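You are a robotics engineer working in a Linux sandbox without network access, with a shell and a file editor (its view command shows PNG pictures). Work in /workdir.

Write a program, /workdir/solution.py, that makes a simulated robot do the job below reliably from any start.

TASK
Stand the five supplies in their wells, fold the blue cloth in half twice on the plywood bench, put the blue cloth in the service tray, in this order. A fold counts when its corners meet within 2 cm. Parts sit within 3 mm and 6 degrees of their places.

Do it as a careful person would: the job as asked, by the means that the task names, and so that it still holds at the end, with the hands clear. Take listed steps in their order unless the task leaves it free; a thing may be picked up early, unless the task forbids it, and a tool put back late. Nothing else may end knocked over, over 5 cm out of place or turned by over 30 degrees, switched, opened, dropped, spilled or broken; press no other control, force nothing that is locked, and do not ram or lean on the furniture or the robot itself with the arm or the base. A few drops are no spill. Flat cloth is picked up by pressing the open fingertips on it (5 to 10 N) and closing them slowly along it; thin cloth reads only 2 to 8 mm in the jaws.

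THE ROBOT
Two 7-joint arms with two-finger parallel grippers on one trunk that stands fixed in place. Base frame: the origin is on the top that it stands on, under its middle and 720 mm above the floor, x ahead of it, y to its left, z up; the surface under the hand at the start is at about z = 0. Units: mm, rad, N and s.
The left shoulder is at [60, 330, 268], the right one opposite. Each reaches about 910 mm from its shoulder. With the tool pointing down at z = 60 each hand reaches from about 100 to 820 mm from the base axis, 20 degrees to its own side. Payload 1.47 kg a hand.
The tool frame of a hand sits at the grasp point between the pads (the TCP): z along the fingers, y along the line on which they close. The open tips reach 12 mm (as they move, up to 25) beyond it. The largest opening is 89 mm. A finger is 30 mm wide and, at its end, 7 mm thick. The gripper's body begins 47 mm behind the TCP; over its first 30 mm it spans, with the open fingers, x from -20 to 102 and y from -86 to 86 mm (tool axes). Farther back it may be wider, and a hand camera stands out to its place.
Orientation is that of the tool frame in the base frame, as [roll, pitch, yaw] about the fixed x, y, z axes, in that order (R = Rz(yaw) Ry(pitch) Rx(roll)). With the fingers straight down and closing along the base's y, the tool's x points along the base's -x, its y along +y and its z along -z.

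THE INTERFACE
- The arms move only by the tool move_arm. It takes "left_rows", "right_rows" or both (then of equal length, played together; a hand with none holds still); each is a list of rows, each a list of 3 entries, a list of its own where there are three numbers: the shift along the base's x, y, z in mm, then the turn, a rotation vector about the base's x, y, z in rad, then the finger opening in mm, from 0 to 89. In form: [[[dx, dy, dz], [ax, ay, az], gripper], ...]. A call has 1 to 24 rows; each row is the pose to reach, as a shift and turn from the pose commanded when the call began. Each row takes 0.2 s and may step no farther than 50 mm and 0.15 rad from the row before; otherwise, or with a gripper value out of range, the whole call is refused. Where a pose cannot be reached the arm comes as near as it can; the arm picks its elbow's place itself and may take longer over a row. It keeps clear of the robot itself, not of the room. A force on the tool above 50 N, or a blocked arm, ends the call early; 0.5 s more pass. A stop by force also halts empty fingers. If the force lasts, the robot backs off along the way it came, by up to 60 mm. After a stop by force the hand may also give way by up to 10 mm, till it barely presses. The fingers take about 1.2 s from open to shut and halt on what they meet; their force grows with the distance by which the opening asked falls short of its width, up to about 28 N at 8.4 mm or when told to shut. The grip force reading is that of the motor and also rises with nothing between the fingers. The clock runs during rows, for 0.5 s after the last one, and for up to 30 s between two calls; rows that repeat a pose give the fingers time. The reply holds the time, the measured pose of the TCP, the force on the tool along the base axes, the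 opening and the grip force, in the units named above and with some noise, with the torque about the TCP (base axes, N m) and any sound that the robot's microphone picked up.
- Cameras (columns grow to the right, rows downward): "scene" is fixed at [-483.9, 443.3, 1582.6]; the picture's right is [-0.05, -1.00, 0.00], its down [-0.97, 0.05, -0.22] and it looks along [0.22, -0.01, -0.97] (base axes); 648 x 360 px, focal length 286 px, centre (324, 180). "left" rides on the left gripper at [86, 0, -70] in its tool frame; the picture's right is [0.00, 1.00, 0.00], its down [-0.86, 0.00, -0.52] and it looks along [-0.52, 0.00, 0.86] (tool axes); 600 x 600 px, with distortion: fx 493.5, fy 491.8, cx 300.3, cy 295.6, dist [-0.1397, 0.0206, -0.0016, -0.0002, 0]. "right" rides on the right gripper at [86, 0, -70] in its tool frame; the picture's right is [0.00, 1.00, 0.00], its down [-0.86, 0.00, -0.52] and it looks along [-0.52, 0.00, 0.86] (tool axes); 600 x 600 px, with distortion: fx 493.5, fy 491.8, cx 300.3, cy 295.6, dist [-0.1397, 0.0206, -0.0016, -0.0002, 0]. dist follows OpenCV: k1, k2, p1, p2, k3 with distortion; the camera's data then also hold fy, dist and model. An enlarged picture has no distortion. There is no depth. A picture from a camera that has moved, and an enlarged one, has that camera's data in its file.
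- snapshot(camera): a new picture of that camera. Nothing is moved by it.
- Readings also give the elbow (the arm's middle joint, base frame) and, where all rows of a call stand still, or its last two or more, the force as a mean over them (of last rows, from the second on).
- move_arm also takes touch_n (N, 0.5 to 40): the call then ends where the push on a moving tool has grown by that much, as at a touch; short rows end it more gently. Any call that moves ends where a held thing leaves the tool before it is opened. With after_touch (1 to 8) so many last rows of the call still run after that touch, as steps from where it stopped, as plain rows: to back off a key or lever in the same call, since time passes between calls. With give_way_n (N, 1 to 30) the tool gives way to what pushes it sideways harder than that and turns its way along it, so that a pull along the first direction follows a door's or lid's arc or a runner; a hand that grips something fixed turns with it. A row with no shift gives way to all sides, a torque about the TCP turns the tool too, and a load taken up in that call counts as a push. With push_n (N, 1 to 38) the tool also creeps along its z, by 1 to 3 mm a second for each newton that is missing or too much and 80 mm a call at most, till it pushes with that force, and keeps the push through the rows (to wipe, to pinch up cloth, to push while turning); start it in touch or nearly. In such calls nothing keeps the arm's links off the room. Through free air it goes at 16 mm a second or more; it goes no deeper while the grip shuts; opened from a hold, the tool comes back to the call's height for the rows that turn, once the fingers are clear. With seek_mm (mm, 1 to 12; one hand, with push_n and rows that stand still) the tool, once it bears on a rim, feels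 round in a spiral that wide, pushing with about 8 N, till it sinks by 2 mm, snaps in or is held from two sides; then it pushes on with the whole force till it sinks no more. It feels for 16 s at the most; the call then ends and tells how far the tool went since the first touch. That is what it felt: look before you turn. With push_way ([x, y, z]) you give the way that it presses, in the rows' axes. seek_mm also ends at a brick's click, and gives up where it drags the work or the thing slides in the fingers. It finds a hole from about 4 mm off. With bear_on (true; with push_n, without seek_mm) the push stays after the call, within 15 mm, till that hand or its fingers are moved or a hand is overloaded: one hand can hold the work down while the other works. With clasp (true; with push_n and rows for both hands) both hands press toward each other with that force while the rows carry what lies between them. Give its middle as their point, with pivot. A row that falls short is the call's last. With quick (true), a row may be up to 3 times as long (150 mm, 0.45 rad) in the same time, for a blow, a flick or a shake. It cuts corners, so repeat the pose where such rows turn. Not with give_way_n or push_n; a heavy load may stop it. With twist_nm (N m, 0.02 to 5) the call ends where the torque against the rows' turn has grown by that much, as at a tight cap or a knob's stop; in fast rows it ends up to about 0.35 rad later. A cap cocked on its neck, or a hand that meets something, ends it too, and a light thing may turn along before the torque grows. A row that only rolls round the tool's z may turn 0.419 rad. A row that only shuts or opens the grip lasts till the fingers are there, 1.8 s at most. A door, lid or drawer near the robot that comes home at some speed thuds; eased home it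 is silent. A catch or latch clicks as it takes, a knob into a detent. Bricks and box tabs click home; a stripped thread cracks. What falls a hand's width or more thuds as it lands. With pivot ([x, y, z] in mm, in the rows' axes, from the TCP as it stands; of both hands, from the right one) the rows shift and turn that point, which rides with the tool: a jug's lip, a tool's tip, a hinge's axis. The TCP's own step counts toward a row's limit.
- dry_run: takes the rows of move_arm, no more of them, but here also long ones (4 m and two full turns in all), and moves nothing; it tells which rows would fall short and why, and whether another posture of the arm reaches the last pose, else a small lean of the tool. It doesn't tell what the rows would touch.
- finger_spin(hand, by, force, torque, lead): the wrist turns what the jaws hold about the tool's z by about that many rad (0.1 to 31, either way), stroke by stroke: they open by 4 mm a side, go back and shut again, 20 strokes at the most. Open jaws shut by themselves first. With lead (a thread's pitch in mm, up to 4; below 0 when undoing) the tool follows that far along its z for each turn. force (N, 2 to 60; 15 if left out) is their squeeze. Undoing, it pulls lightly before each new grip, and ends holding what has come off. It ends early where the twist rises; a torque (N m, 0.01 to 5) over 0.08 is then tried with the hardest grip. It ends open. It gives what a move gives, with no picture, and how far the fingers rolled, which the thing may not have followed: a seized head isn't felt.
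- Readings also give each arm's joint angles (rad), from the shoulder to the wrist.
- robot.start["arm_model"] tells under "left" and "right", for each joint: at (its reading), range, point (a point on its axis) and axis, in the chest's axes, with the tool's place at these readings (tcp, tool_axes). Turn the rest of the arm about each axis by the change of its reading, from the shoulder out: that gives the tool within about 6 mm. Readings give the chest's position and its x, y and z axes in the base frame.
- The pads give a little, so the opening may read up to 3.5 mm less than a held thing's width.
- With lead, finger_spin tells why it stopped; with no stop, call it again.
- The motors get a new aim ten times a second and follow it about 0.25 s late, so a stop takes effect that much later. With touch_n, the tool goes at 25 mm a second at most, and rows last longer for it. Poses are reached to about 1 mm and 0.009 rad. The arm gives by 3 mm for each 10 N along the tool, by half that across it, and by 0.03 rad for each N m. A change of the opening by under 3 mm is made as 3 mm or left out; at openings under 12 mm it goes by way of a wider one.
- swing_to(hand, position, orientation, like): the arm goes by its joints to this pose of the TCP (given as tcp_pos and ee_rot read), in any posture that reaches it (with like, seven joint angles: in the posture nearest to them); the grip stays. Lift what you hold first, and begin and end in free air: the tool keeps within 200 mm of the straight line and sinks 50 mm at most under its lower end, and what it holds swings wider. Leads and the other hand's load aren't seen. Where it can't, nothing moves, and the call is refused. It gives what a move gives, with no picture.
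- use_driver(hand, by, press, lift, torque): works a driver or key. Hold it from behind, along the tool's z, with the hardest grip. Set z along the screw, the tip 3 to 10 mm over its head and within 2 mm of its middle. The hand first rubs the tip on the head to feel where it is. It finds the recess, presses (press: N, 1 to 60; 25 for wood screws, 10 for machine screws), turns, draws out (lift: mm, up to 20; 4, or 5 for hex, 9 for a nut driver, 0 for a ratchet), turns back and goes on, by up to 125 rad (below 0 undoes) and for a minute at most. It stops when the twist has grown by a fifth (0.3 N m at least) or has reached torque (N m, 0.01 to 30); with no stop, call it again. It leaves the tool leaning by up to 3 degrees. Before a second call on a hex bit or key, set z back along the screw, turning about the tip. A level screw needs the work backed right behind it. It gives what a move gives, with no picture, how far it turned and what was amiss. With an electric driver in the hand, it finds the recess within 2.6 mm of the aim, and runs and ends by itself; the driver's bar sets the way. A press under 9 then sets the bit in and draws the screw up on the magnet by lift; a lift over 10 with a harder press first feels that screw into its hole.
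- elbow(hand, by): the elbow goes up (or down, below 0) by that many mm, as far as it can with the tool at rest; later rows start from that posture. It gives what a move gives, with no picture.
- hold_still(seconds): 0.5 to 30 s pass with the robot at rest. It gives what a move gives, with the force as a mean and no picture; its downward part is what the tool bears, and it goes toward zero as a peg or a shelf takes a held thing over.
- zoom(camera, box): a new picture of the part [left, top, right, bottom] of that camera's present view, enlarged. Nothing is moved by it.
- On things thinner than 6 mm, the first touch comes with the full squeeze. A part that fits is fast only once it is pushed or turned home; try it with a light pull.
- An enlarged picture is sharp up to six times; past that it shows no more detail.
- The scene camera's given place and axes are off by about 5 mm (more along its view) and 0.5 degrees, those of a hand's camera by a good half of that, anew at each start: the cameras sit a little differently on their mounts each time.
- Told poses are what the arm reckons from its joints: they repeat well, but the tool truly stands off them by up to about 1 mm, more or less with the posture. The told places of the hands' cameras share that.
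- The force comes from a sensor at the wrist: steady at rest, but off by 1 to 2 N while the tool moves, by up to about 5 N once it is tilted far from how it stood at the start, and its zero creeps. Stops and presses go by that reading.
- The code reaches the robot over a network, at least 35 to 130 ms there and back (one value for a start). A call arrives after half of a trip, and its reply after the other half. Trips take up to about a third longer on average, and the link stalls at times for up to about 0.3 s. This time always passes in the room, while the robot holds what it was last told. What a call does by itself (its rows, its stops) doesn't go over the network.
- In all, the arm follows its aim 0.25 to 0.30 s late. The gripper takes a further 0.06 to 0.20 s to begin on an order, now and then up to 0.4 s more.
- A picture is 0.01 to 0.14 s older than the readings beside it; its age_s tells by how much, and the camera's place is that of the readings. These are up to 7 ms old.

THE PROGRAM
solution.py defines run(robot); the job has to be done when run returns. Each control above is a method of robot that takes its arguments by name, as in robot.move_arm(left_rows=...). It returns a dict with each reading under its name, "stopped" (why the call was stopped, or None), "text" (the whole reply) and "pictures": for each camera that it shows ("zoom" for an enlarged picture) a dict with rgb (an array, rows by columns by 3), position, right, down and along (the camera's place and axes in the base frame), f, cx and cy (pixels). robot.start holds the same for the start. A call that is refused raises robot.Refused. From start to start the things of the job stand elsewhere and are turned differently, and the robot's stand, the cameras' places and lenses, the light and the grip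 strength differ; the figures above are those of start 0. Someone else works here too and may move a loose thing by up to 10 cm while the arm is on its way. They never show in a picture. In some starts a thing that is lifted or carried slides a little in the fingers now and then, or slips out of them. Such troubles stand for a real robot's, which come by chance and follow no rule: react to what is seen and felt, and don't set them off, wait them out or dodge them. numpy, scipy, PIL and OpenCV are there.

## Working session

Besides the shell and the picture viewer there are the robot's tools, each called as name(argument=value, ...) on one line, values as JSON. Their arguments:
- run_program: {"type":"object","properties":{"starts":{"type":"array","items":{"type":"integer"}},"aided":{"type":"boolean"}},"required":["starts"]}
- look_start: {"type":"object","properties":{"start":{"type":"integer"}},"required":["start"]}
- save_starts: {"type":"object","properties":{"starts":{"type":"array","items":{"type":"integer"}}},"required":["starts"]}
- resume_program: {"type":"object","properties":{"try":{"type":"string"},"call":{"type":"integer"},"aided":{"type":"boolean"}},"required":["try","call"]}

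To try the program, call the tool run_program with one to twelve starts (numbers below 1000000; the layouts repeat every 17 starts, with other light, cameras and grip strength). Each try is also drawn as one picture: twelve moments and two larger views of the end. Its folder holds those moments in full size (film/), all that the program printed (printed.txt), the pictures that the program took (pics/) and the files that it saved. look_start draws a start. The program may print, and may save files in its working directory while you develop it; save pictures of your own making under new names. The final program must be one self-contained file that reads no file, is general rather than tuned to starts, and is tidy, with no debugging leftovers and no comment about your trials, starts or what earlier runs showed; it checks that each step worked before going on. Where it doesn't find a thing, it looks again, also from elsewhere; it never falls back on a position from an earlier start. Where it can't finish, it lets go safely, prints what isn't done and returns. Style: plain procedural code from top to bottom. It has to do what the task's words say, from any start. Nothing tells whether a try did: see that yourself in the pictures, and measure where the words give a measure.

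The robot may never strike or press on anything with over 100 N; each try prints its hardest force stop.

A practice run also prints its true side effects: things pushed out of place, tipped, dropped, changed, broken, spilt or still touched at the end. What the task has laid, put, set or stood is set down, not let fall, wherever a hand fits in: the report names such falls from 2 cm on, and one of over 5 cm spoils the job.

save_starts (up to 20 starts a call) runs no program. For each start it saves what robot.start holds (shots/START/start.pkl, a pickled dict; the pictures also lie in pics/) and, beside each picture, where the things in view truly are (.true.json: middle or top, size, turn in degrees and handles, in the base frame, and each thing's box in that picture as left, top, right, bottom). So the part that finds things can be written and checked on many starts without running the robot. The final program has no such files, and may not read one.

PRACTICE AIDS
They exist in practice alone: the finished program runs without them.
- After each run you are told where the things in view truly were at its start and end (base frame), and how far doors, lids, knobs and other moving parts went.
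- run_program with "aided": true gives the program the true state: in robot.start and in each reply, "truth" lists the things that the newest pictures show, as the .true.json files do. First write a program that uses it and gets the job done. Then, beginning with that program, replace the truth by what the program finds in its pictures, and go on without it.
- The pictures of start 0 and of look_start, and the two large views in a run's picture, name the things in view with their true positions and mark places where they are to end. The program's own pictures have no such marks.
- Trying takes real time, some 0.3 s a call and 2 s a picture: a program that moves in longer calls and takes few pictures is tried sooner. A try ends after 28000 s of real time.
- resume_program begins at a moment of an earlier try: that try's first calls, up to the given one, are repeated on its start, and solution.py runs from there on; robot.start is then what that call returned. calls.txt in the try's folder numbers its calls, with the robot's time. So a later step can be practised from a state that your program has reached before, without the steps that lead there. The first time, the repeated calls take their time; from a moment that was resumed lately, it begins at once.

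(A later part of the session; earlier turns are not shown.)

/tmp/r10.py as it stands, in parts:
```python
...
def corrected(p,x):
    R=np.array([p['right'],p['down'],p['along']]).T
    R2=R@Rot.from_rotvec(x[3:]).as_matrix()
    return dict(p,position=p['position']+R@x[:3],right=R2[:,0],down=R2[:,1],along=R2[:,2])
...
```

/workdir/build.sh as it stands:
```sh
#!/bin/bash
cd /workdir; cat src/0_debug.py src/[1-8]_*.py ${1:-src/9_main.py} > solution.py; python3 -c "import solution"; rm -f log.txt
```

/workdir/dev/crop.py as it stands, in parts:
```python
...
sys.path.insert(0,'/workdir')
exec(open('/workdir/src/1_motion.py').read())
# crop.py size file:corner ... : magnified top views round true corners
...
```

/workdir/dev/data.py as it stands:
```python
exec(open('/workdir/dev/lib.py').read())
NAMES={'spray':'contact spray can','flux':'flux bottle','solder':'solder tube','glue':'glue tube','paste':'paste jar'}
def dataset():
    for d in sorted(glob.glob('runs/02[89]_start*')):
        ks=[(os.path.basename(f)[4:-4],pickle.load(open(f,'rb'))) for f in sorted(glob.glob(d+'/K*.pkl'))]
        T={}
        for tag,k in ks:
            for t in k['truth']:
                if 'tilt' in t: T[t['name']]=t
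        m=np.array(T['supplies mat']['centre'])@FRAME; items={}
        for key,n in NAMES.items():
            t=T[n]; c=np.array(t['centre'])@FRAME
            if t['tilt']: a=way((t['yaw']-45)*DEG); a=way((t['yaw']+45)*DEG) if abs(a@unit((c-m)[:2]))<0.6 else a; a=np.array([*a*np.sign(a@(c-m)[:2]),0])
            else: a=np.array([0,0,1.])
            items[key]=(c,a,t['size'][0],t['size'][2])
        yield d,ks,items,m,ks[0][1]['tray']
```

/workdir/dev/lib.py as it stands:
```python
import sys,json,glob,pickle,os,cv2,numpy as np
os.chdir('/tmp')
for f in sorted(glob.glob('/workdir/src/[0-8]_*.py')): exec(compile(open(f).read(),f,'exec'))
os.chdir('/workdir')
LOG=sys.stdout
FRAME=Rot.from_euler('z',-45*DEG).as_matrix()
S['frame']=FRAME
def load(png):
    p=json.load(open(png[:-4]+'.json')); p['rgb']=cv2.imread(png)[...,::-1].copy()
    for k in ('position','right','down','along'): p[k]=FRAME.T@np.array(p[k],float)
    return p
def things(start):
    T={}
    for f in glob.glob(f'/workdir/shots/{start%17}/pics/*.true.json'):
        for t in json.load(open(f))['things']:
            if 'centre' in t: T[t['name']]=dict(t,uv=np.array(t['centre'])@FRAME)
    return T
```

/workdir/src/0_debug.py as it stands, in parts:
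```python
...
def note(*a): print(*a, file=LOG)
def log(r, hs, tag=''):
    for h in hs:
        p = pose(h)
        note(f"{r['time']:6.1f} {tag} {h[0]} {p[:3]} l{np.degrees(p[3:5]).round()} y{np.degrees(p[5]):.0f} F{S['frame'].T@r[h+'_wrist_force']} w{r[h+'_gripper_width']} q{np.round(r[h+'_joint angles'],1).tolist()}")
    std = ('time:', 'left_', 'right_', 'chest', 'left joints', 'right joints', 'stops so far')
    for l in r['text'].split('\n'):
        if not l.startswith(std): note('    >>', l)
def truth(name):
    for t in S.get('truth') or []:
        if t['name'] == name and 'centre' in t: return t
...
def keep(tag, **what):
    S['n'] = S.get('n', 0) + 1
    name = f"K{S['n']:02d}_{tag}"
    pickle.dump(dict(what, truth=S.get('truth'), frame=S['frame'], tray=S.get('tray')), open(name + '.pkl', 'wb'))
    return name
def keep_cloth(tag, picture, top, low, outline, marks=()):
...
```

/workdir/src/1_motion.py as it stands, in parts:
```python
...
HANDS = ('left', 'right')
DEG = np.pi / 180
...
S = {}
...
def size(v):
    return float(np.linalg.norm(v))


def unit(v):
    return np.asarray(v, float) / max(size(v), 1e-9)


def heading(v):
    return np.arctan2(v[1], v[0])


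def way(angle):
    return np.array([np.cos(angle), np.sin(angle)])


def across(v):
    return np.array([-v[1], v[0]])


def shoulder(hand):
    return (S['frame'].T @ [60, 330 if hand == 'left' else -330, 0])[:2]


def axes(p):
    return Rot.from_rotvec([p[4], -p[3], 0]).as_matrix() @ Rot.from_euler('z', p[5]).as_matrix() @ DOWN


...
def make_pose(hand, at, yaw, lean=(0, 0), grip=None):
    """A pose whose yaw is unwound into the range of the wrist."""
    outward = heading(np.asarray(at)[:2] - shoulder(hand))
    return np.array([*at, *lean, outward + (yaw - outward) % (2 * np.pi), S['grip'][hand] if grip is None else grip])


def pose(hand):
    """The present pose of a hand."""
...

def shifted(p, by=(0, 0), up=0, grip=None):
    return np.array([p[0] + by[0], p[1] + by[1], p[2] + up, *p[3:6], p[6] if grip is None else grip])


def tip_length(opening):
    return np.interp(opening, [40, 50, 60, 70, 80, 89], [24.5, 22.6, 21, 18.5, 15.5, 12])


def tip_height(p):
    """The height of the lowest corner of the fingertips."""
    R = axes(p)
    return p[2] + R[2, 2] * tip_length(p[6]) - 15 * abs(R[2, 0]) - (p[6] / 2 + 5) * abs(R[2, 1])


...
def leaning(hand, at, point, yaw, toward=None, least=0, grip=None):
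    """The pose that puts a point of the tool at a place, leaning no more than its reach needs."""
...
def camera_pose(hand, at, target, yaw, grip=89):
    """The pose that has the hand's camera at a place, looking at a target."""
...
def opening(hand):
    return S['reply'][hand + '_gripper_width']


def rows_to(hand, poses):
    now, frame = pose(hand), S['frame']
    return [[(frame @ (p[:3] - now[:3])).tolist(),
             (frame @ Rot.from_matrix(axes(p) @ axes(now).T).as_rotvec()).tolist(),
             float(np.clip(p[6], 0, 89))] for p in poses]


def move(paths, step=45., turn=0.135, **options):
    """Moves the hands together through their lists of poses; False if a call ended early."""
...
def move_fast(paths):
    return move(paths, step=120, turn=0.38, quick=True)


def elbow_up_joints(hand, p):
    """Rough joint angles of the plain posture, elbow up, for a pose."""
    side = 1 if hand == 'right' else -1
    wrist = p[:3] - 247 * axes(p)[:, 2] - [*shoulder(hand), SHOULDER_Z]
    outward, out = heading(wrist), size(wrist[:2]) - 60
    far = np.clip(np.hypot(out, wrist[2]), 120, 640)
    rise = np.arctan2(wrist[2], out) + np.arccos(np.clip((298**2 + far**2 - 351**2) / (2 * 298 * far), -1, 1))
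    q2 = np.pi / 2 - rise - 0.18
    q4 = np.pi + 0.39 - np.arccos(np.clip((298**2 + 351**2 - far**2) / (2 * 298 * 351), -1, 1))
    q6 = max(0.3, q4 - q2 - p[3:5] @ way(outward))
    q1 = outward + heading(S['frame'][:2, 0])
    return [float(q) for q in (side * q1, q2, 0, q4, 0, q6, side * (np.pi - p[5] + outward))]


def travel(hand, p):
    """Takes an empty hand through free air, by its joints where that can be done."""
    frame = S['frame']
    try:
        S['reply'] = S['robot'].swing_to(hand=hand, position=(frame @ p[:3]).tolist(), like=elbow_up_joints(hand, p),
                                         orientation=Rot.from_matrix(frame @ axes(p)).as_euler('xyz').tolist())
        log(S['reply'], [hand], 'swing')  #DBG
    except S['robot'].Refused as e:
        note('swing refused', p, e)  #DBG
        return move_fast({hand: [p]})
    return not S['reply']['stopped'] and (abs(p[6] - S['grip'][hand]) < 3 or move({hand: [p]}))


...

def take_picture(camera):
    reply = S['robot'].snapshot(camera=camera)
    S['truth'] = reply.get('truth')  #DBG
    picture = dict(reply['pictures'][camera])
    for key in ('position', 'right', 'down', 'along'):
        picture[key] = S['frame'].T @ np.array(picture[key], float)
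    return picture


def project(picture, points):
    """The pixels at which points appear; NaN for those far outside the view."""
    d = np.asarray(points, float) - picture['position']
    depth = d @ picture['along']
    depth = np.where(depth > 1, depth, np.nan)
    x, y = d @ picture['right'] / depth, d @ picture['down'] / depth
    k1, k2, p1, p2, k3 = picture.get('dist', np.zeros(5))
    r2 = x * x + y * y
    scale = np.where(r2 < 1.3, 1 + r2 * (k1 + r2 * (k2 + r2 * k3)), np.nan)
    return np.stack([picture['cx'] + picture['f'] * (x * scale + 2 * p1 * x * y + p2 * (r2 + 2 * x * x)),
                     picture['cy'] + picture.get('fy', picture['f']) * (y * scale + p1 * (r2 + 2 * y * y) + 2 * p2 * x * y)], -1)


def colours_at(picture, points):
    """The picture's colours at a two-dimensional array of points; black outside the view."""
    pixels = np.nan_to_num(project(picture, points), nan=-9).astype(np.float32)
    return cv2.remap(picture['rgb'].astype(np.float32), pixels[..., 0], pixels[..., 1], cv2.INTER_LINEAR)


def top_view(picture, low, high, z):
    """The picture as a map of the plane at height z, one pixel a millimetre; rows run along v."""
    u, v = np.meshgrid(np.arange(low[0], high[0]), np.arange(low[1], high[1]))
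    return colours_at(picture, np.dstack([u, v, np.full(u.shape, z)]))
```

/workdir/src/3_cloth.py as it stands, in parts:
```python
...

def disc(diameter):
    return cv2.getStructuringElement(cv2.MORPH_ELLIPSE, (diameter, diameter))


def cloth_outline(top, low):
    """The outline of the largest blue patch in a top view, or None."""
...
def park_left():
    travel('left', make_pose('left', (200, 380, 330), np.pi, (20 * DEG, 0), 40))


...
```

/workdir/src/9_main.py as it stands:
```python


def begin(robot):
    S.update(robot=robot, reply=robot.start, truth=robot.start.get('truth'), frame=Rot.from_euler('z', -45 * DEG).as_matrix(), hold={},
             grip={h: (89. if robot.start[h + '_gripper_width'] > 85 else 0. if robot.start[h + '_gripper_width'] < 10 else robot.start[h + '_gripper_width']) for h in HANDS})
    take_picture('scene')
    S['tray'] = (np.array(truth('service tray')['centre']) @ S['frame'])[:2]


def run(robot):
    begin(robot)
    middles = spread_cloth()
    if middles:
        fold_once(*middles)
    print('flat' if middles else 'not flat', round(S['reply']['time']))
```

```bash
cd /workdir && python3 - <<'EOF'
s=open('src/1_motion.py').read()
a=s.index('def take_picture'); b=s.index('def project')
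s=s[:a]+'''def corrected(picture, error):
    """The picture with its camera shifted and turned a little, in its own axes."""
    R = np.array([picture['right'], picture['down'], picture['along']]).T
    right, down, along = (R @ Rot.from_rotvec(error[3:]).as_matrix()).T
    return dict(picture, position=picture['position'] + R @ error[:3], right=right, down=down, along=along)


def in_frame(picture, frame):
    return dict(picture, **{key: frame.T @ picture[key] for key in ('position', 'right', 'down', 'along')})


def take_picture(hand):
    reply = S['robot'].snapshot(camera=hand)
    S['truth'] = reply.get('truth')  #DBG
    return corrected(in_frame(reply['pictures'][hand], S['frame']), S['camera error'].get(hand, np.zeros(6)))


'''+s[b:]
s=s.replace('''def colours_at(picture, points):
    """The picture's colours at a two-dimensional array of points; black outside the view."""
    pixels = np.nan_to_num(project(picture, points), nan=-9).astype(np.float32)
    return cv2.remap(picture['rgb'].astype(np.float32), pixels[..., 0], pixels[..., 1], cv2.INTER_LINEAR)
''','''def sample(image, pixels):
    """An image's values at a two-dimensional array of pixels; zero outside it."""
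    pixels = np.nan_to_num(pixels, nan=-9).astype(np.float32)
    return cv2.remap(image, pixels[..., 0], pixels[..., 1], cv2.INTER_LINEAR)


def colours_at(picture, points):
    return sample(picture['rgb'].astype(np.float32), project(picture, points))


def disc(diameter):
    return cv2.getStructuringElement(cv2.MORPH_ELLIPSE, (diameter, diameter))
''')
open('src/1_motion.py','w').write(s)
s=open('src/3_cloth.py').read()
s=s.replace('''def disc(diameter):
    return cv2.getStructuringElement(cv2.MORPH_ELLIPSE, (diameter, diameter))


''','')
open('src/5_cloth.py','w').write(s)
EOF
rm src/3_cloth.py
cat > src/2_tray.py <<'EOF'


# ---------------------------------------------------------------- the tray and its wells

# Diameter, height, diameter of the cap, colours of body and cap, and the well's place along the row.
SUPPLIES = {
    'contact spray can': (38, 100, 35.4, 'red', 'red', 94.5),
    'flux bottle': (32, 70, 17.4, 'yellow', 'dark', 44.5),
    'solder tube': (24, 70, 22.0, 'green', 'dark', 0.5),
    'glue tube': (20, 60, 18.4, 'orange', 'dark', -39.5),
    'paste jar': (44, 48, 40.6, 'cream', 'dark', -91.5)}
WELL_AT = np.array([supply[5] for supply in SUPPLIES.values()])
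RIM_RADIUS = np.array([supply[0] / 2 + 4.8 for supply in SUPPLIES.values()])
RIM_Z, FLOOR_Z, MAT_Z = 24, 4, 12


def rim_scores(top):
    """For each well, how much the surroundings of each pixel look like its bright rim."""
    bright = np.log(cv2.GaussianBlur(top.max(2), (0, 0), 0.7) + 20)
    ridges = cv2.morphologyEx(bright, cv2.MORPH_TOPHAT, disc(9)).clip(0, 0.3)
    r = np.hypot(*np.mgrid[-34:35, -34:35])
    scores = []
    for radius in RIM_RADIUS - 1.8:
        on, off = abs(r - radius) < 1.6, abs(abs(r - radius) - 4.5) < 1.5
        scores.append(cv2.filter2D(ridges, -1, on / on.sum() - off / off.sum()))
    return scores


def rough_wells(picture, low, high):
    """The centres of the row of wells to a millimetre or two, or None."""
    scores = rim_scores(top_view(picture, low, high, RIM_Z))
    ends = []
    for score in (scores[0], scores[-1]):
        rows, columns = np.nonzero((score == cv2.dilate(score, disc(9))) & (score > 0.02))
        ends.append(np.column_stack([columns, rows])[np.argsort(-score[rows, columns])[:60]])
    scores = [cv2.dilate(score, disc(5)) for score in scores]
    shares = (WELL_AT[:, None] - WELL_AT[0]) / (WELL_AT[-1] - WELL_AT[0])
    rows = [a + (b - a) * shares for a in ends[0] for b in ends[1] if abs(size(b - a) - np.ptp(WELL_AT)) < 9]
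    totals = [sum(score[round(y), round(x)] for score, (x, y) in zip(scores, row)) for row in rows]
    note('   row score', max(totals, default=0))  #DBG
    return rows[np.argmax(totals)] + low if rows and max(totals) > 0.5 else None


def rim_centre(picture, centre, radius):
    """The centre of a well from the outer edge of its rim, or None where too little of that is seen."""
    rays = way(np.arange(0, 360, 6) * DEG).T
    for reach in (2.6, 1.6):
        steps = np.arange(-reach, reach + 0.01, 0.1)
        inner, outer = [colours_at(picture, np.dstack([centre + rays[:, None] * (radius + steps + d)[:, None],
                                                       np.full((len(rays), len(steps)), RIM_Z)])) for d in (-0.6, 0.6)]
        contrast = cv2.GaussianBlur(np.linalg.norm(outer - inner, axis=2), (7, 1), 0)
        edge = steps[contrast.argmax(1)]
        fit = least_squares(lambda x: np.r_[rays @ x[:2] + x[2] - edge, x[2]], np.zeros(3), loss='cauchy', f_scale=0.2)
        centre = centre + fit.x[:2]
    return centre if np.mean((abs(fit.fun[:-1]) < 0.4) & (contrast.max(1) > 12)) > 0.7 else None


def wells_in(picture, low, high):
    """The centres of the wells that a picture shows well, by their number."""
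    rough = rough_wells(picture, low, high)
    centres = [] if rough is None else [rim_centre(picture, *well) for well in zip(rough, RIM_RADIUS)]
    return {k: centre for k, centre in enumerate(centres) if centre is not None}


def row_of(place):
    """The centres of the wells for a place [u, v, turn] of the row."""
    return place[:2] + np.outer(WELL_AT, way(place[2]))


def place_of(wells):
    """The place of the row that fits the centres of two or more wells."""
    numbers, centres = list(wells), np.array(list(wells.values()))
    along = unit((WELL_AT[numbers] - WELL_AT[numbers].mean()) @ centres)
    return np.array([*(centres.mean(0) - along * WELL_AT[numbers].mean()), heading(along)])


def set_row(place):
    S['row'], S['tray'] = place, place[:2] + across(way(place[2])) * 122


def find_tray():
    """Looks for the wells and sets the bench frame by their row; gives the picture that showed them."""
    for at in ((240, -40), (330, -220), (380, 60), (200, 150)):
        outward = heading(np.subtract(at, shoulder('left')))
        travel('left', camera_pose('left', np.array([*at, 560.]), [*at, 0], outward + 210 * DEG))
        picture = take_picture('left')
        wells = wells_in(picture, np.subtract(at, 420), np.add(at, 420))
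        if len(wells) >= 3:
            place = place_of(wells)
            S['frame'] = Rot.from_euler('z', place[2]).as_matrix()
            set_row(np.array([*(place[:2] @ S['frame'][:2, :2]), 0]))
            picture = in_frame(picture, S['frame'])
            S['grey'] = np.median(top_view(picture, S['tray'] - [90, 50], S['tray'] + [90, 120], FLOOR_Z), (0, 1))
            return picture
    return None


def camera_error(pictures):
    """The error of a camera's told place, and the row's place, from views of the wells from several sides."""
    seen = [(picture, k, project(picture, [*centre, RIM_Z])) for picture in pictures
            for k, centre in wells_in(picture, np.round(S['row'][:2]) - 170, np.round(S['row'][:2]) + 170).items()]

    def misfit(x):
        wells = np.column_stack([row_of(x[6:]), np.full(5, RIM_Z)])
        errors = [(project(corrected(picture, x[:6]), wells[k]) - pixel) * size(picture['position'] - wells[k]) / picture['f']
                  for picture, k, pixel in seen]
        return np.r_[np.ravel(errors) / 0.8, x[:3] / 2.5, x[3:6] / 0.004]
    fit = least_squares(misfit, np.r_[np.zeros(6), S['row']], x_scale='jac', loss='soft_l1', f_scale=2)
    note('   camera', len(seen), np.round(fit.x[:3], 1).tolist(), np.round(fit.x[3:6] / DEG, 2).tolist(), np.round(fit.x[6:] * [1, 1, 1 / DEG], 2).tolist(), round(np.std(fit.fun[:-6]) * 0.8, 2))  #DBG
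    return fit.x[:6], fit.x[6:], len(seen)


def calibrate(hand, views, pictures=()):
    """Finds how a hand's camera truly sits; each view is the camera's offset from the row, its height and a yaw."""
    pictures, middle = list(pictures), S['row'][:2]
    for u, v, z, yaw in views:
        travel(hand, camera_pose(hand, np.array([*(middle + [u, v]), z]), [*middle, RIM_Z], yaw * DEG))
        pictures.append(take_picture(hand))
        keep('cal', picture=pictures[-1], hand=hand, pose=pose(hand))  #DBG
    S['camera error'][hand], place, count = camera_error(pictures)
    if hand == 'left':
        set_row(place)
    return count >= 8
EOF
cat > src/3_see_supplies.py <<'EOF'


# ---------------------------------------------------------------- seeing the supplies
# A supply's place is [u, v, height of what it rests on, direction of its cap]; that is NaN while it stands.

# Logarithms of red and of blue over green, against the tray's grey, and how far each may stray.
COLOURS = {
    'red': (0.9, -0.2, 0.3, 0.16), 'yellow': (0.15, -1.2, 0.15, 0.42), 'green': (-0.6, -0.6, 0.2, 0.2),
    'orange': (0.55, -0.78, 0.17, 0.26), 'cream': (0.05, -0.18, 0.1, 0.14), 'dark': (0.04, -0.02, 0.1, 0.1)}


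def with_tones(picture):
    """The picture with maps of how much each pixel has of each colour, and of where the fingers leave it clear."""
    logs = np.log((cv2.GaussianBlur(picture['rgb'].astype(np.float32), (0, 0), 0.6) + 4) / (S['grey'] + 4)).astype(np.float32)
    a, b, light = logs[..., 0] - logs[..., 1], logs[..., 2] - logs[..., 1], logs.max(2)
    tones = {name: np.exp(-0.5 * (((a - c[0]) / c[2])**2 + ((b - c[1]) / c[3])**2)) for name, c in COLOURS.items()}
    tones['cream'] *= np.clip(light * 2.5 + 2.2, 0, 1)
    tones['dark'] *= np.clip(0.6 - light * 2, 0, 1)
    y, x = np.indices(light.shape)
    clear = ~((y > picture['cy'] + 85) & (abs(x - picture['cx']) > 160))
    return dict(picture, logs=logs, tones=tones, clear=clear.astype(np.float32))


def foot_and_axis(name, places):
    """The middle of a supply's bottom and the direction from there to its cap, for each of its places."""
    diameter, height = SUPPLIES[name][:2]
    lying = ~np.isnan(places[:, 3:])
    axis = np.where(lying, np.column_stack([*way(places[:, 3]), 0 * places[:, 2]]), [0, 0, 1])
    return places[:, :3] + lying * ([0, 0, diameter / 2] - axis * height / 2), axis


def likeness(picture, name, places, blur):
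    """How well a picture shows a supply at each of many places: by its colours and, with a blur, its edges."""
    diameter, height, cap_diameter, body, cap, _ = SUPPLIES[name]
    foot, axis = foot_and_axis(name, places)
    sight = picture['position'] - foot - axis * height * 0.7
    sight /= np.linalg.norm(sight, axis=1, keepdims=True)
    facing = np.sum(sight * axis, 1, keepdims=True)
    side = np.sqrt(1.0001 - facing**2)
    near = (sight - axis * facing) / side
    aside = np.cross(axis, near)

    def pixels(level, width, angle):
        level, width, angle = [np.ravel(x)[:, None] for x in np.broadcast_arrays(level, width, angle)]
        return project(picture, foot[:, None] + axis[:, None] * level * height
                       + (near[:, None] * np.cos(angle) + aside[:, None] * np.sin(angle)) * width / 2)

    def mean(values, at):
        clear = sample(picture['clear'], at)
        return np.mean(values * clear + 0.25 * (1 - clear), 1, keepdims=True)

    def colour(tone, *points):
        at = pixels(*points)
        return mean(sample(picture['tones'][tone], at), at)

    def edge(level, width, angle, step):
        at = pixels(level, width, angle)
        along = pixels(np.add(level, step[0]), width, np.add(angle, step[1])) - at
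        normal = along[..., ::-1] * [1, -1] * blur / (np.linalg.norm(along, axis=2, keepdims=True) + 1e-9)
        contrast = np.linalg.norm(sample(picture['logs'], at + normal) - sample(picture['logs'], at - normal), axis=2)
        return mean(contrast / (contrast + 0.3), at)

    fan = np.linspace(-0.7, 0.7, 3 if blur else 1) if blur else 0
    around, top = np.arange(8) * np.pi / 4, np.clip(facing, 0, 1)
    parts = [(side * 1.5, colour(body, [[0.12], [0.28]], diameter, fan)), (side, colour('cream', [[0.45], [0.62]], diameter, fan)),
             (side * 0.5, colour(cap, 0.9, cap_diameter, fan)), (top, colour(cap, 1, cap_diameter * 0.65, around[::1 if blur else 4]))]
    if blur:
        front, flanks = np.linspace(-1.2, 1.2, 7), [-np.pi / 2, np.pi / 2]
        parts += [(side * 1.5, edge(np.linspace(0.06, 0.74, 7)[:, None], diameter, flanks, (0.01, 0))),
                  (side * 0.5, edge([[0.85], [0.94]], cap_diameter, flanks, (0.01, 0))),
                  (side * 1.5, edge([[0.38], [0.69]], diameter, front, (0, 0.02))),
                  (0.7, edge(0.785, cap_diameter, front, (0, 0.02))),
                  (0.7, edge(1, cap_diameter - 1.5, front, (0, 0.02))),
                  (top * 1.5, edge(1, cap_diameter - 1.5, front + np.pi, (0, 0.02)))]
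    return (sum(weight * value for weight, value in parts) / sum(weight for weight, _ in parts))[:, 0]


def refine(pictures, name, places, stages, levels=True):
    """Climbs from several places to the best fit; each stage is a step in millimetres and a blur in pixels."""
    moves = np.array([[u, v, 0, turn * 0.035] for u in (0, -1, 1) for v in (0, -1, 1) for turn in (0, -1, 1)])
    if levels:
        places = np.vstack([places * [1, 1, 0, 1] + [0, 0, z, 0] for z in (0, FLOOR_Z, MAT_Z)])
    for step, blur in stages:
        tried = places[:, None] + moves * step
        scores = np.mean([likeness(picture, name, tried.reshape(-1, 4), blur) for picture in pictures], 0).reshape(len(places), -1)
        order = np.argsort(-scores.max(1))[:max(3, len(places) * 2 // 3)]
        places, best = tried[order, scores.argmax(1)[order]], scores.max()
    return places[0], best


def search(pictures, name, low, high):
    """A supply's likeliest place in a region, and how well it fits there."""
    starts = []
    for step, turns in ((5, [np.nan]), (8, np.arange(16) * np.pi / 8)):
        grid = np.meshgrid(np.arange(low[0], high[0], step), np.arange(low[1], high[1], step), 6., turns)
        places = np.stack(grid, -1).reshape(-1, 4)
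        scores = np.concatenate([sum(likeness(picture, name, part, 0) for picture in pictures)
                                 for part in np.array_split(places, len(places) // 20000 + 1)])
        for _ in range(4):
            starts.append(places[np.argmax(scores)])
            scores[np.linalg.norm(places[:, :2] - starts[-1][:2], axis=1) < 12] = 0
    return refine(pictures, name, np.array(starts), [(3, 3)] * 3 + [(1.5, 2)] * 3 + [(0.7, 1.2)] * 3)
EOF
cat > /tmp/t1.py <<'EOF'
exec(open('/workdir/dev/data.py').read())
import time
LOG=open('/dev/null','w')
out=[]
for d,ks,items,m,tray in dataset():
    p0=ks[0][1]['picture']; t0=time.time()
    pb=in_frame(p0,FRAME.T); at=(240,-40)
    wells=wells_in(pb,np.subtract(at,420),np.add(at,420)); pl=place_of(wells); t1=time.time()
    set_row(np.array([*(tray-[0,122]),0])); S['grey']=np.median(top_view(p0,tray-[90,50],tray+[90,120],4.),(0,1))
    cal=[k['picture'] for tag,k in ks if tag=='cal' and k['hand']=='left']
    e,place,n=camera_error([p0,ks[1][1]['picture'],cal[0],cal[-1]])
    print(d[-7:],len(wells),round(pl[2]/DEG,1),round(t1-t0,2),n,e[:3],e[3:]/DEG,place-[*(tray-[0,122]),0])
    out.append((d,[(tag,corrected(k['picture'],e)) for tag,k in ks[:9]],items,S['grey']))
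pickle.dump(out,open('/tmp/ds.pkl','wb'))
EOF
python3 /tmp/t1.py; cat > /tmp/t2.py <<'EOF'
exec(open('/workdir/dev/data.py').read())
import time
for d,ks,items,grey in pickle.load(open('/tmp/ds.pkl','rb')):
    S['grey']=grey; pics=[with_tones(ks[i][1]) for i in (0,2)]; t0=time.time(); line=d[-7:]
    for key,(c,a,D,H) in items.items():
        pl,sc=search(pics,NAMES[key],(-200,-120),(620,400))
        ok=(np.isnan(pl[3]))==(a[2]>.5)
        p2,s2=refine([with_tones(dict(ks)[key])],NAMES[key],pl[None],[(2,4)]*2+[(1,2.5)]*2+[(0.4,1.3)]*3,False)
        ang='' if np.isnan(pl[3]) else f"/{(pl[3]-heading(a)+np.pi)%(2*np.pi)/DEG-180:.0f}"
        line+=f" | {key[:2]}{'' if ok else ' WRONG'} {size(pl[:2]-c[:2]):.1f}{ang} z{pl[2]:.0f} {sc:.2f} > {size(p2[:2]-c[:2]):.1f} {s2:.2f}"
    print(line,round(time.time()-t0,1))
EOF
python3 /tmp/t2.py
```

```text
_start0 5 -45.0 0.27 13 [-0.3  1.1  4.3] [-0.1  0.1 -0.1] [2.8 1.2 0. ]
_start1 5 -44.7 0.24 14 [-0.3  2.1  0.5] [-0.2 -0.1  0.2] [1.7 0.2 0. ]
start11 5 -45.2 0.24 14 [0.1 0.5 3.3] [ 0.  -0.  -0.1] [ 1.8  0.4 -0. ]
_start2 5 -44.8 0.24 14 [ 0.8 -1.2 -1.3] [0.  0.1 0.1] [2.6 1.5 0. ]
_start3 5 -44.9 0.25 13 [3.3 0.3 3.7] [-0.   0.3  0.1] [2.7 1.7 0. ]
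_start4 4 -45.5 0.24 12 [ 0.1 -0.7  1.9] [ 0.  -0.  -0.2] [ 2.4  0.4 -0. ]
_start5 5 -45.1 0.22 11 [ 0.6  1.1 -4.9] [ 0.   0.2 -0.1] [ 2.5 -0.  -0. ]
_start7 5 -44.9 0.24 14 [ 0.3 -3.1 -0.8] [ 0.2  0.  -0. ] [ 1.3 -0.8  0. ]
_start8 5 -45.1 0.23 13 [-0.5 -1.9  2.6] [ 0.1 -0.  -0.1] [ 0.6 -1.9  0. ]
start12 5 -45.3 0.24 14 [0.9 1.7 2.4] [-0.1  0.2 -0.2] [ 0.3  0.4 -0. ]
start14 5 -44.9 0.22 14 [-1.1  0.1 -2.6] [ 0. -0.  0.] [ 1.7  0.9 -0. ]
start15 4 -45.2 0.25 12 [3.8 0.8 1.7] [ 0.   0.3 -0.2] [ 2.5  0.7 -0. ]
start16 4 -44.5 0.22 13 [-0.  -1.6 -4.6] [ 0.  0. -0.] [2.  0.4 0. ]
_start0 | sp 1.3 z12 0.51 > 0.9 0.54 | fl 63.5 z12 0.59 > 66.1 0.28 | so 0.4 z12 0.65 > 1.0 0.65 | gl 0.9 z12 0.65 > 0.4 0.65 | pa 0.5 z12 0.72 > 0.2 0.69 2.1
_start1 | sp 0.3 z12 0.63 > 0.7 0.61 | fl 107.2 z4 0.47 > 117.2 0.25 | so 0.4 z12 0.61 > 0.5 0.58 | gl 1.2/2 z0 0.69 > 0.8 0.60 | pa 1.7 z12 0.67 > 1.1 0.70 2.1
start11 | sp 2.8/0 z4 0.67 > 2.0 0.68 | fl 0.8 z12 0.73 > 1.1 0.67 | so 1.0 z12 0.74 > 1.0 0.73 | gl 1.1 z12 0.67 > 0.9 0.67 | pa 1.1 z12 0.70 > 0.8 0.74 2.1
_start2 | sp 2.4 z12 0.56 > 1.0 0.51 | fl 2.9/0 z4 0.70 > 1.4 0.60 | so 1.0/1 z4 0.63 > 1.5 0.72 | gl 2.5/-1 z4 0.69 > 2.9 0.71 | pa 2.0 z12 0.72 > 0.9 0.70 2.0
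_start3 | sp 1.0 z12 0.51 > 1.1 0.57 | fl 1.8/-2 z0 0.66 > 0.3 0.72 | so 1.4 z12 0.63 > 1.4 0.62 | gl 1.3 z12 0.64 > 1.2 0.62 | pa 0.8 z12 0.71 > 1.1 0.72 2.1
_start4 | sp 1.2 z4 0.51 > 2.5 0.48 | fl 1.1 z12 0.69 > 0.2 0.67 | so 118.8 z0 0.47 > 116.3 0.41 | gl 0.8/-0 z0 0.64 > 0.8 0.69 | pa 1.5 z12 0.73 > 1.2 0.72 2.0
_start5 | sp 0.6/-1 z0 0.63 > 0.6 0.68 | fl 1.4 z12 0.71 > 0.7 0.68 | so 0.5 z12 0.67 > 1.4 0.69 | gl 1.6 z0 0.66 > 4.2 0.58 | pa 0.7 z12 0.70 > 0.3 0.73 2.0
_start7 | sp 1.0 z12 0.57 > 0.6 0.56 | fl 0.1 z12 0.73 > 1.4 0.67 | so 0.7 z12 0.67 > 1.2 0.64 | gl 2.8/3 z4 0.64 > 1.3 0.69 | pa 1.2 z12 0.71 > 0.6 0.68 2.0
_start8 | sp 2.9/0 z0 0.67 > 3.7 0.72 | fl 2.6 z12 0.62 > 3.0 0.66 | so 2.4/-3 z0 0.49 > 2.4 0.75 | gl 303.2 z12 0.40 > 313.4 0.25 | pa 202.9/78 z0 0.48 > 199.8 0.26 2.1
start12 | sp 4.6/-0 z12 0.48 > 4.4 0.63 | fl 1.5 z12 0.67 > 1.4 0.64 | so 107.8 z0 0.56 > 109.8 0.40 | gl 62.9 z4 0.46 > 60.9 0.38 | pa 2.1 z12 0.67 > 2.3 0.68 2.0
start14 | sp 0.3 z12 0.64 > 0.8 0.63 | fl 2.9/0 z4 0.70 > 3.1 0.65 | so 2.0 z12 0.63 > 0.8 0.66 | gl 3.6/1 z4 0.72 > 0.9 0.64 | pa 1.4 z12 0.69 > 0.4 0.70 2.1
start15 | sp 1.2 z12 0.55 > 0.7 0.58 | fl 0.6 z12 0.71 > 1.4 0.68 | so 0.5 z12 0.66 > 0.8 0.61 | gl 72.9 z12 0.53 > 75.9 0.44 | pa 1.3 z12 0.69 > 0.7 0.72 2.0
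start16 | sp 0.9 z12 0.57 > 1.2 0.58 | fl 1.3/-0 z0 0.69 > 0.3 0.67 | so 0.3 z12 0.64 > 0.6 0.64 | gl WRONG 280.0/176 z4 0.50 > 283.2 0.42 | pa 4.3 z0 0.67 > 5.1 0.55 2.0
```

```bash
cd /workdir && python3 - <<'EOF'
s=open('src/2_tray.py').read()
s=s.replace("S['row'], S['tray'] = place, place[:2] + across(way(place[2])) * 122","S['row'], S['tray'] = place, place[:2] + across(way(place[2])) * 122 - way(place[2]) * 2")
open('src/2_tray.py','w').write(s)
s=open('src/1_motion.py').read()
s=s.replace('''def elbow_up_joints''','''def reachable(hand, poses):
    text = S['robot'].dry_run(**{hand + '_rows': rows_to(hand, poses)})['text']
    note('   dry', poses[-1][:3], np.round(poses[-1][3:6] / DEG), text[:230].replace('\\n', ' '))  #DBG
    return 'short by' not in text


def elbow_up_joints''')
s=s.replace('''def shifted(p''','''def backed_off(p, distance):
    return np.array([*(p[:3] - axes(p)[:, 2] * distance), *p[3:]])


def shifted(p''')
open('src/1_motion.py','w').write(s)
s=open('src/3_see_supplies.py').read()
s+='''

def survey(names, turn):
    """Looks over the bench from the front, from the side and from above; gives the places of the named supplies."""
    tray, pictures = S['tray'], []
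    for at, target in (((130, 430, 400), (110, 150)), ((250, 160, 520), (120, 160)), ((*(tray + [130, 60]), 400), tray - [130, 0])):
        at = np.add(at, [*way(turn * 2.1) * 45 * min(turn, 1), 0])
        travel('left', camera_pose('left', at, [*target, 0], heading(target - at[:2])))
        pictures.append(with_tones(take_picture('left')))
        keep('survey', picture={k: v for k, v in pictures[-1].items() if k not in ('logs', 'tones', 'clear')}, grey=S['grey'])  #DBG
    places = {}
    for name in names:
        place, score = search(pictures, name, (-220, -120), tray + [250, 270])
        note('   found', name, place, round(score, 2), true_place(name))  #DBG
        if score > 0.42:
            places[name] = place
    return places


def look_closely(name, place):
    """A supply's exact place from where the left hand is, or None if it isn't seen near that place."""
    picture = take_picture('left')
    keep('close', picture=picture, grey=S['grey'], name=name, place=place)  #DBG
    found, score = refine([with_tones(picture)], name, place[None], [(2.5, 5)] * 2 + [(1.2, 3)] * 2 + [(0.4, 1.3)] * 3, False)
    note('   close', name, found, round(score, 2), true_place(name))  #DBG
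    return found if score > 0.45 and size(found[:2] - place[:2]) < 7 else None
'''
open('src/3_see_supplies.py','w').write(s)
s=open('src/0_debug.py').read()
s+='''def true_place(name):
    t = truth(name)
    return t and (np.array(t['centre']) @ S['frame'], t['tilt'])
'''
s=s.replace("name = f\"K{S['n']:02d}_{tag}\"","file = f\"K{S['n']:02d}_{tag}\"").replace("open(name + '.pkl', 'wb'))\n    return name","open(file + '.pkl', 'wb'))\n    return file")
open('src/0_debug.py','w').write(s)
EOF
cat > src/4_supplies.py <<'EOF'


# ---------------------------------------------------------------- handling the supplies (left hand)

def stands(place):
    return np.isnan(place[3])


def top_of(name, place):
    return place[2] + SUPPLIES[name][1 if stands(place) else 0]


def well_of(name):
    return row_of(S['row'])[list(SUPPLIES).index(name)]


def compartment():
    return S['tray'] + across(way(S['row'][2])) * 34


def grasp_pose(name, place, yaw, lean, along=0):
    """Open fingers round the top of a standing supply, or round a lying one at a distance from its middle."""
    diameter, height = SUPPLIES[name][:2]
    foot, axis = [x[0] for x in foot_and_axis(name, place[None])]
    p = make_pose('left', foot + axis * (height - min(height - 35, 21) if stands(place) else height * 0.45 + along), yaw, lean, diameter)
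    p = backed_off(p, tip_length(diameter) - 12)
    return shifted(p, up=max(0, place[2] + 2.5 - tip_height(p)), grip=diameter + 18)


def clearance(p, others):
    """How far the fingers and the gripper's body stay from the other supplies."""
    fingers = [[x, side * (p[6] / 2 + y), z] for x in (-15, 0, 15) for side in (-1, 1) for y, z in ((7, 24), (11, 0), (20, -25))]
    body = [[x, y, -47] for x in (-37, 0, 37) for y in (-60, -30, 0, 30, 60)] + [[70, 0, -47], [102, 0, -47]]
    points, least = p[:3] + np.array(fingers + body) @ axes(p).T, 15
    for name, place in others.items():
        foot, axis = [x[0] for x in foot_and_axis(name, place[None])]
        level = (points - foot) @ axis
        out = np.linalg.norm(points - foot - np.outer(level, axis), axis=1) - SUPPLIES[name][0] / 2
        least = min(least, np.max([out, -level, level - SUPPLIES[name][1]], 0).min())
    return least


def choose_grasp(name, place, grips, others):
    """Of the grips (yaw, lean, distance from the middle), the plainest one that is clear and within reach."""
    outward = place[:2] - shoulder('left')
    travel('left', make_pose('left', (*(shoulder('left') + unit(outward) * np.clip(size(outward), 230, 640)), 210), heading(-outward)))
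    now = pose('left')

    def cost(grip):
        p = grasp_pose(name, place, *grip)
        return abs(p[5] - now[5]) + 3 * size(p[3:5]) + abs(grip[2]) / 40 - clearance(p, others) / 3
    for grip in sorted(grips, key=cost)[:45]:
        p = grasp_pose(name, place, *grip)
        if abs(p[5] - now[5]) < 2.9 and reachable('left', [(now + backed_off(p, 150)) / 2, backed_off(p, 100), p]):
            move_fast({'left': [(now + backed_off(p, 150)) / 2] + [backed_off(p, 100)] * 2})
            return grip
    return None


def holds(name):
    return -5 < opening('left') - SUPPLIES[name][0] < 3


def release(name):
    p = shifted(pose('left'), grip=min(SUPPLIES[name][0] + 16, 89))
    move({'left': [p]})
    move({'left': [backed_off(p, 45), shifted(backed_off(p, 50), up=50)]}, step=30)


def pick_up(name, place, grips, others):
    """Takes hold of a supply; gives the place where it was and the grip, or None."""
    grip = choose_grasp(name, place, grips, others)
    seen = None if grip is None else look_closely(name, place)
    if seen is None:
        return None
    turn = 0 if stands(place) else seen[3] - place[3]
    p = grasp_pose(name, seen, grip[0] + turn, size(grip[1]) * way(heading(grip[1]) + turn), grip[2])
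    move({'left': [backed_off(p, 48)]})
    move({'left': [backed_off(p, 12), p]}, step=5, touch_n=5)
    p = pose('left')
    S['foot'] = axes(p).T @ (foot_and_axis(name, seen[None])[0][0] - p[:3])
    if tip_height(p) < top_of(name, seen) - (8 if stands(seen) else SUPPLIES[name][0] / 2):
        move({'left': [shifted(p, grip=SUPPLIES[name][0] - 12)]})
        if holds(name):
            return seen
    release(name)
    return None


def foot_at(at, yaw, lean):
    """The pose that has the held supply's bottom at a place."""
    p = make_pose('left', at, yaw, lean)
    p[:3] -= axes(p) @ S['foot']
    return p


def carry(name, goal, others):
    """Lifts the held supply over what is near its way and brings it to a pose."""
    start = pose('left')
    line = np.linspace(start[:2], goal[:2], 12)
    tops = [top_of(*other) for other in others.items() if np.linalg.norm(line - other[1][:2], axis=1).min() < 130]
    lift = max(tops + [30]) + 22 - min(start[2] + axes(start)[2] @ S['foot'], tip_height(start))
    high, above = shifted(start, up=lift), shifted(goal, up=max(0, start[2] + lift - goal[2]))
    aside = shifted(high, (goal[:2] - start[:2]) * 0.3)
    moved = move({'left': [shifted(start, up=12), high, aside, above, goal]}, step=35, turn=0.14)
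    if not moved and holds(name):
        moved = travel('left', shifted(above, up=60)) and move({'left': [goal]})
    return moved and holds(name)


def lower(by, force=4):
    """Lowers the left hand till it touches something; gives how far it went."""
    start = pose('left')
    move({'left': [shifted(start, up=-by)]}, step=2.5, touch_n=force)
    return start[2] - pose('left')[2]


def set_down(name):
    p = pose('left')
    if holds(name):
        lower(p[2] + axes(p)[2] @ S['foot'] + 2)
    release(name)


def lay_in_tray(name, place, others):
    """Moves a lying supply to the tray's compartment, where there is room to take it at a slant."""
    along = way(place[3])
    grips = [(place[3] + turn, (along * a + across(along) * b) * DEG, s)
             for turn in (0, np.pi) for a in (0, -15, 15, -30, 30) for b in (0, -14, 14) for s in (0, -0.2 * SUPPLIES[name][1])]
    seen = pick_up(name, place, grips, others)
    if seen is None:
        return None
    p, turn = pose('left'), np.pi / 2 - seen[3]
    diameter, height = SUPPLIES[name][:2]
    middle = compartment() - V * 30
    goal = foot_at((*(middle - V * height / 2), FLOOR_Z + diameter / 2 + 16), p[5] + turn, size(p[3:5]) * way(heading(p[3:5]) + turn))
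    carried = carry(name, goal, others)
    set_down(name)
    return np.array([*middle, FLOOR_Z, np.pi / 2]) if carried else None


def stand_up(name, place, others):
    """Takes a supply that lies in the tray at a slant, tips it upright and stands it there."""
    seen = pick_up(name, place, [(place[3], way(place[3]) * -54 * DEG, 0)], others)
    if seen is None:
        return None
    p, spot = pose('left'), compartment() + V * 55
    foot = p[:3] + axes(p) @ S['foot']
    upright = [p[5], unit(p[3:5]) * (size(p[3:5]) - np.pi / 2)]
    carried = move({'left': [foot_at(foot + [0, 0, 45], p[5], p[3:5]), foot_at((*spot, 60), *upright),
                             foot_at((*spot, FLOOR_Z + 16), *upright)]}, step=30) and holds(name)
    set_down(name)
    return np.array([*spot, FLOOR_Z, np.nan]) if carried else None


def put_in_well(name, place, others):
    """Takes a standing supply and lowers it into its well; gives the place where it was left, or None."""
    well = well_of(name)
    slant = size(leaning('left', (*well, SUPPLIES[name][1] + 40), [0, 0, 12], np.pi, U)[3:5])
    if pick_up(name, place, [(yaw, way(yaw) * -slant, 0) for yaw in np.arange(0, 360, 12) * DEG], others) is None:
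        return None
    hover = foot_at((*well, RIM_Z + 16), np.pi, U * slant)
    seat = hover[2] - (RIM_Z + 16 - FLOOR_Z)
    if not carry(name, shifted(hover, V * 65, 14), others) or not move({'left': [hover, hover]}, step=25):
        set_down(name)
        return None
    lower(hover[2] - seat + 4, 6)
    touch = pose('left')[2]
    note('   gap', round(touch - seat, 1))  #DBG
    if touch > seat + 5 and holds(name):
        move({'left': [pose('left')] * 3}, push_n=10, seek_mm=6, push_way=[0, 0, -1])
        note('   gap after seek', round(pose('left')[2] - seat, 1))  #DBG
    if pose('left')[2] < max(seat + 7, touch - 14) or not holds(name):
        release(name)
        return np.array([*well, FLOOR_Z, np.nan])
    spot = compartment() + V * 20
    move({'left': [shifted(hover, up=20), shifted(hover, spot - well, 20)]}, step=30)
    set_down(name)
    return np.array([*spot, FLOOR_Z, np.nan])


def is_in_well(name, place):
    return stands(place) and size(place[:2] - well_of(name)) < 6


def check_well(name):
    """Looks at the row of wells, takes note of where it is now, and tells whether a supply stands in its well."""
    middle = S['row'][:2]
    travel('left', camera_pose('left', np.array([*(middle + V * 110), 290]), [*middle, RIM_Z], 270 * DEG))
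    wells = wells_in(take_picture('left'), np.round(middle) - 230, np.round(middle) + 230)
    note('   wells', list(wells), len(wells) > 1 and np.round((place_of(wells) - S['row']) * [1, 1, 1 / DEG], 2).tolist())  #DBG
    if len(wells) > 1:
        set_row(place_of(wells))
    seen = look_closely(name, np.array([*well_of(name), FLOOR_Z, np.nan]))
    return seen is not None and is_in_well(name, seen)


def stand_supplies():
    """Brings every supply to its well, the tall standing ones first; gives the names of those that aren't there."""
    left, places, surveys, failures = list(SUPPLIES), {}, 0, dict.fromkeys(SUPPLIES, 0)
    for _ in range(45):
        if not any(name in places for name in left):
            places.update(survey(left, surveys))
            surveys += 1
        name = min(left, key=lambda n: (n not in places, failures[n] // 2, -top_of(n, places[n]) if n in places else 0))
        if name not in places:
            continue
        place, others = places.pop(name), places
        note('== ', name, place)  #DBG
        if not stands(place):
            ready = size(place[:2] - compartment() + V * 30) < 30 and way(place[3]) @ V > 0.9
            place = (stand_up if ready else lay_in_tray)(name, place, others)
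        elif not is_in_well(name, place):
            place = put_in_well(name, place, others)
        if place is not None and is_in_well(name, place):
            if check_well(name):
                left.remove(name)
            else:
                place = None
        if place is None:
            failures[name] += 1
            places = {n: at for n, at in places.items() if n not in left}
        else:
            places[name] = place
        if not left or surveys > 14:
            break
    return left
EOF
cat > dev/exp_supplies.py <<'EOF'


def run(robot):
    S.update({'robot': robot, 'reply': robot.start, 'frame': np.eye(3), 'hold': {}, 'camera error': {}, 'grip': dict.fromkeys(HANDS, 89.)})
    overview = find_tray()
    travel('right', make_pose('right', (720, -230, 330), np.pi))
    calibrate('left', [(0, 60, 250, 100), (0, 106, 240, 270), (0, 180, 200, 270)], [overview])
    print('left', stand_supplies(), round(S['reply']['time']))
    park_left()
    calibrate('right', [(200, 260, 450, 250), (120, 100, 280, 350), (200, 200, 280, 180), (50, 110, 280, 110)])
EOF
./build.sh dev/exp_supplies.py
```

```text
(no output)
```

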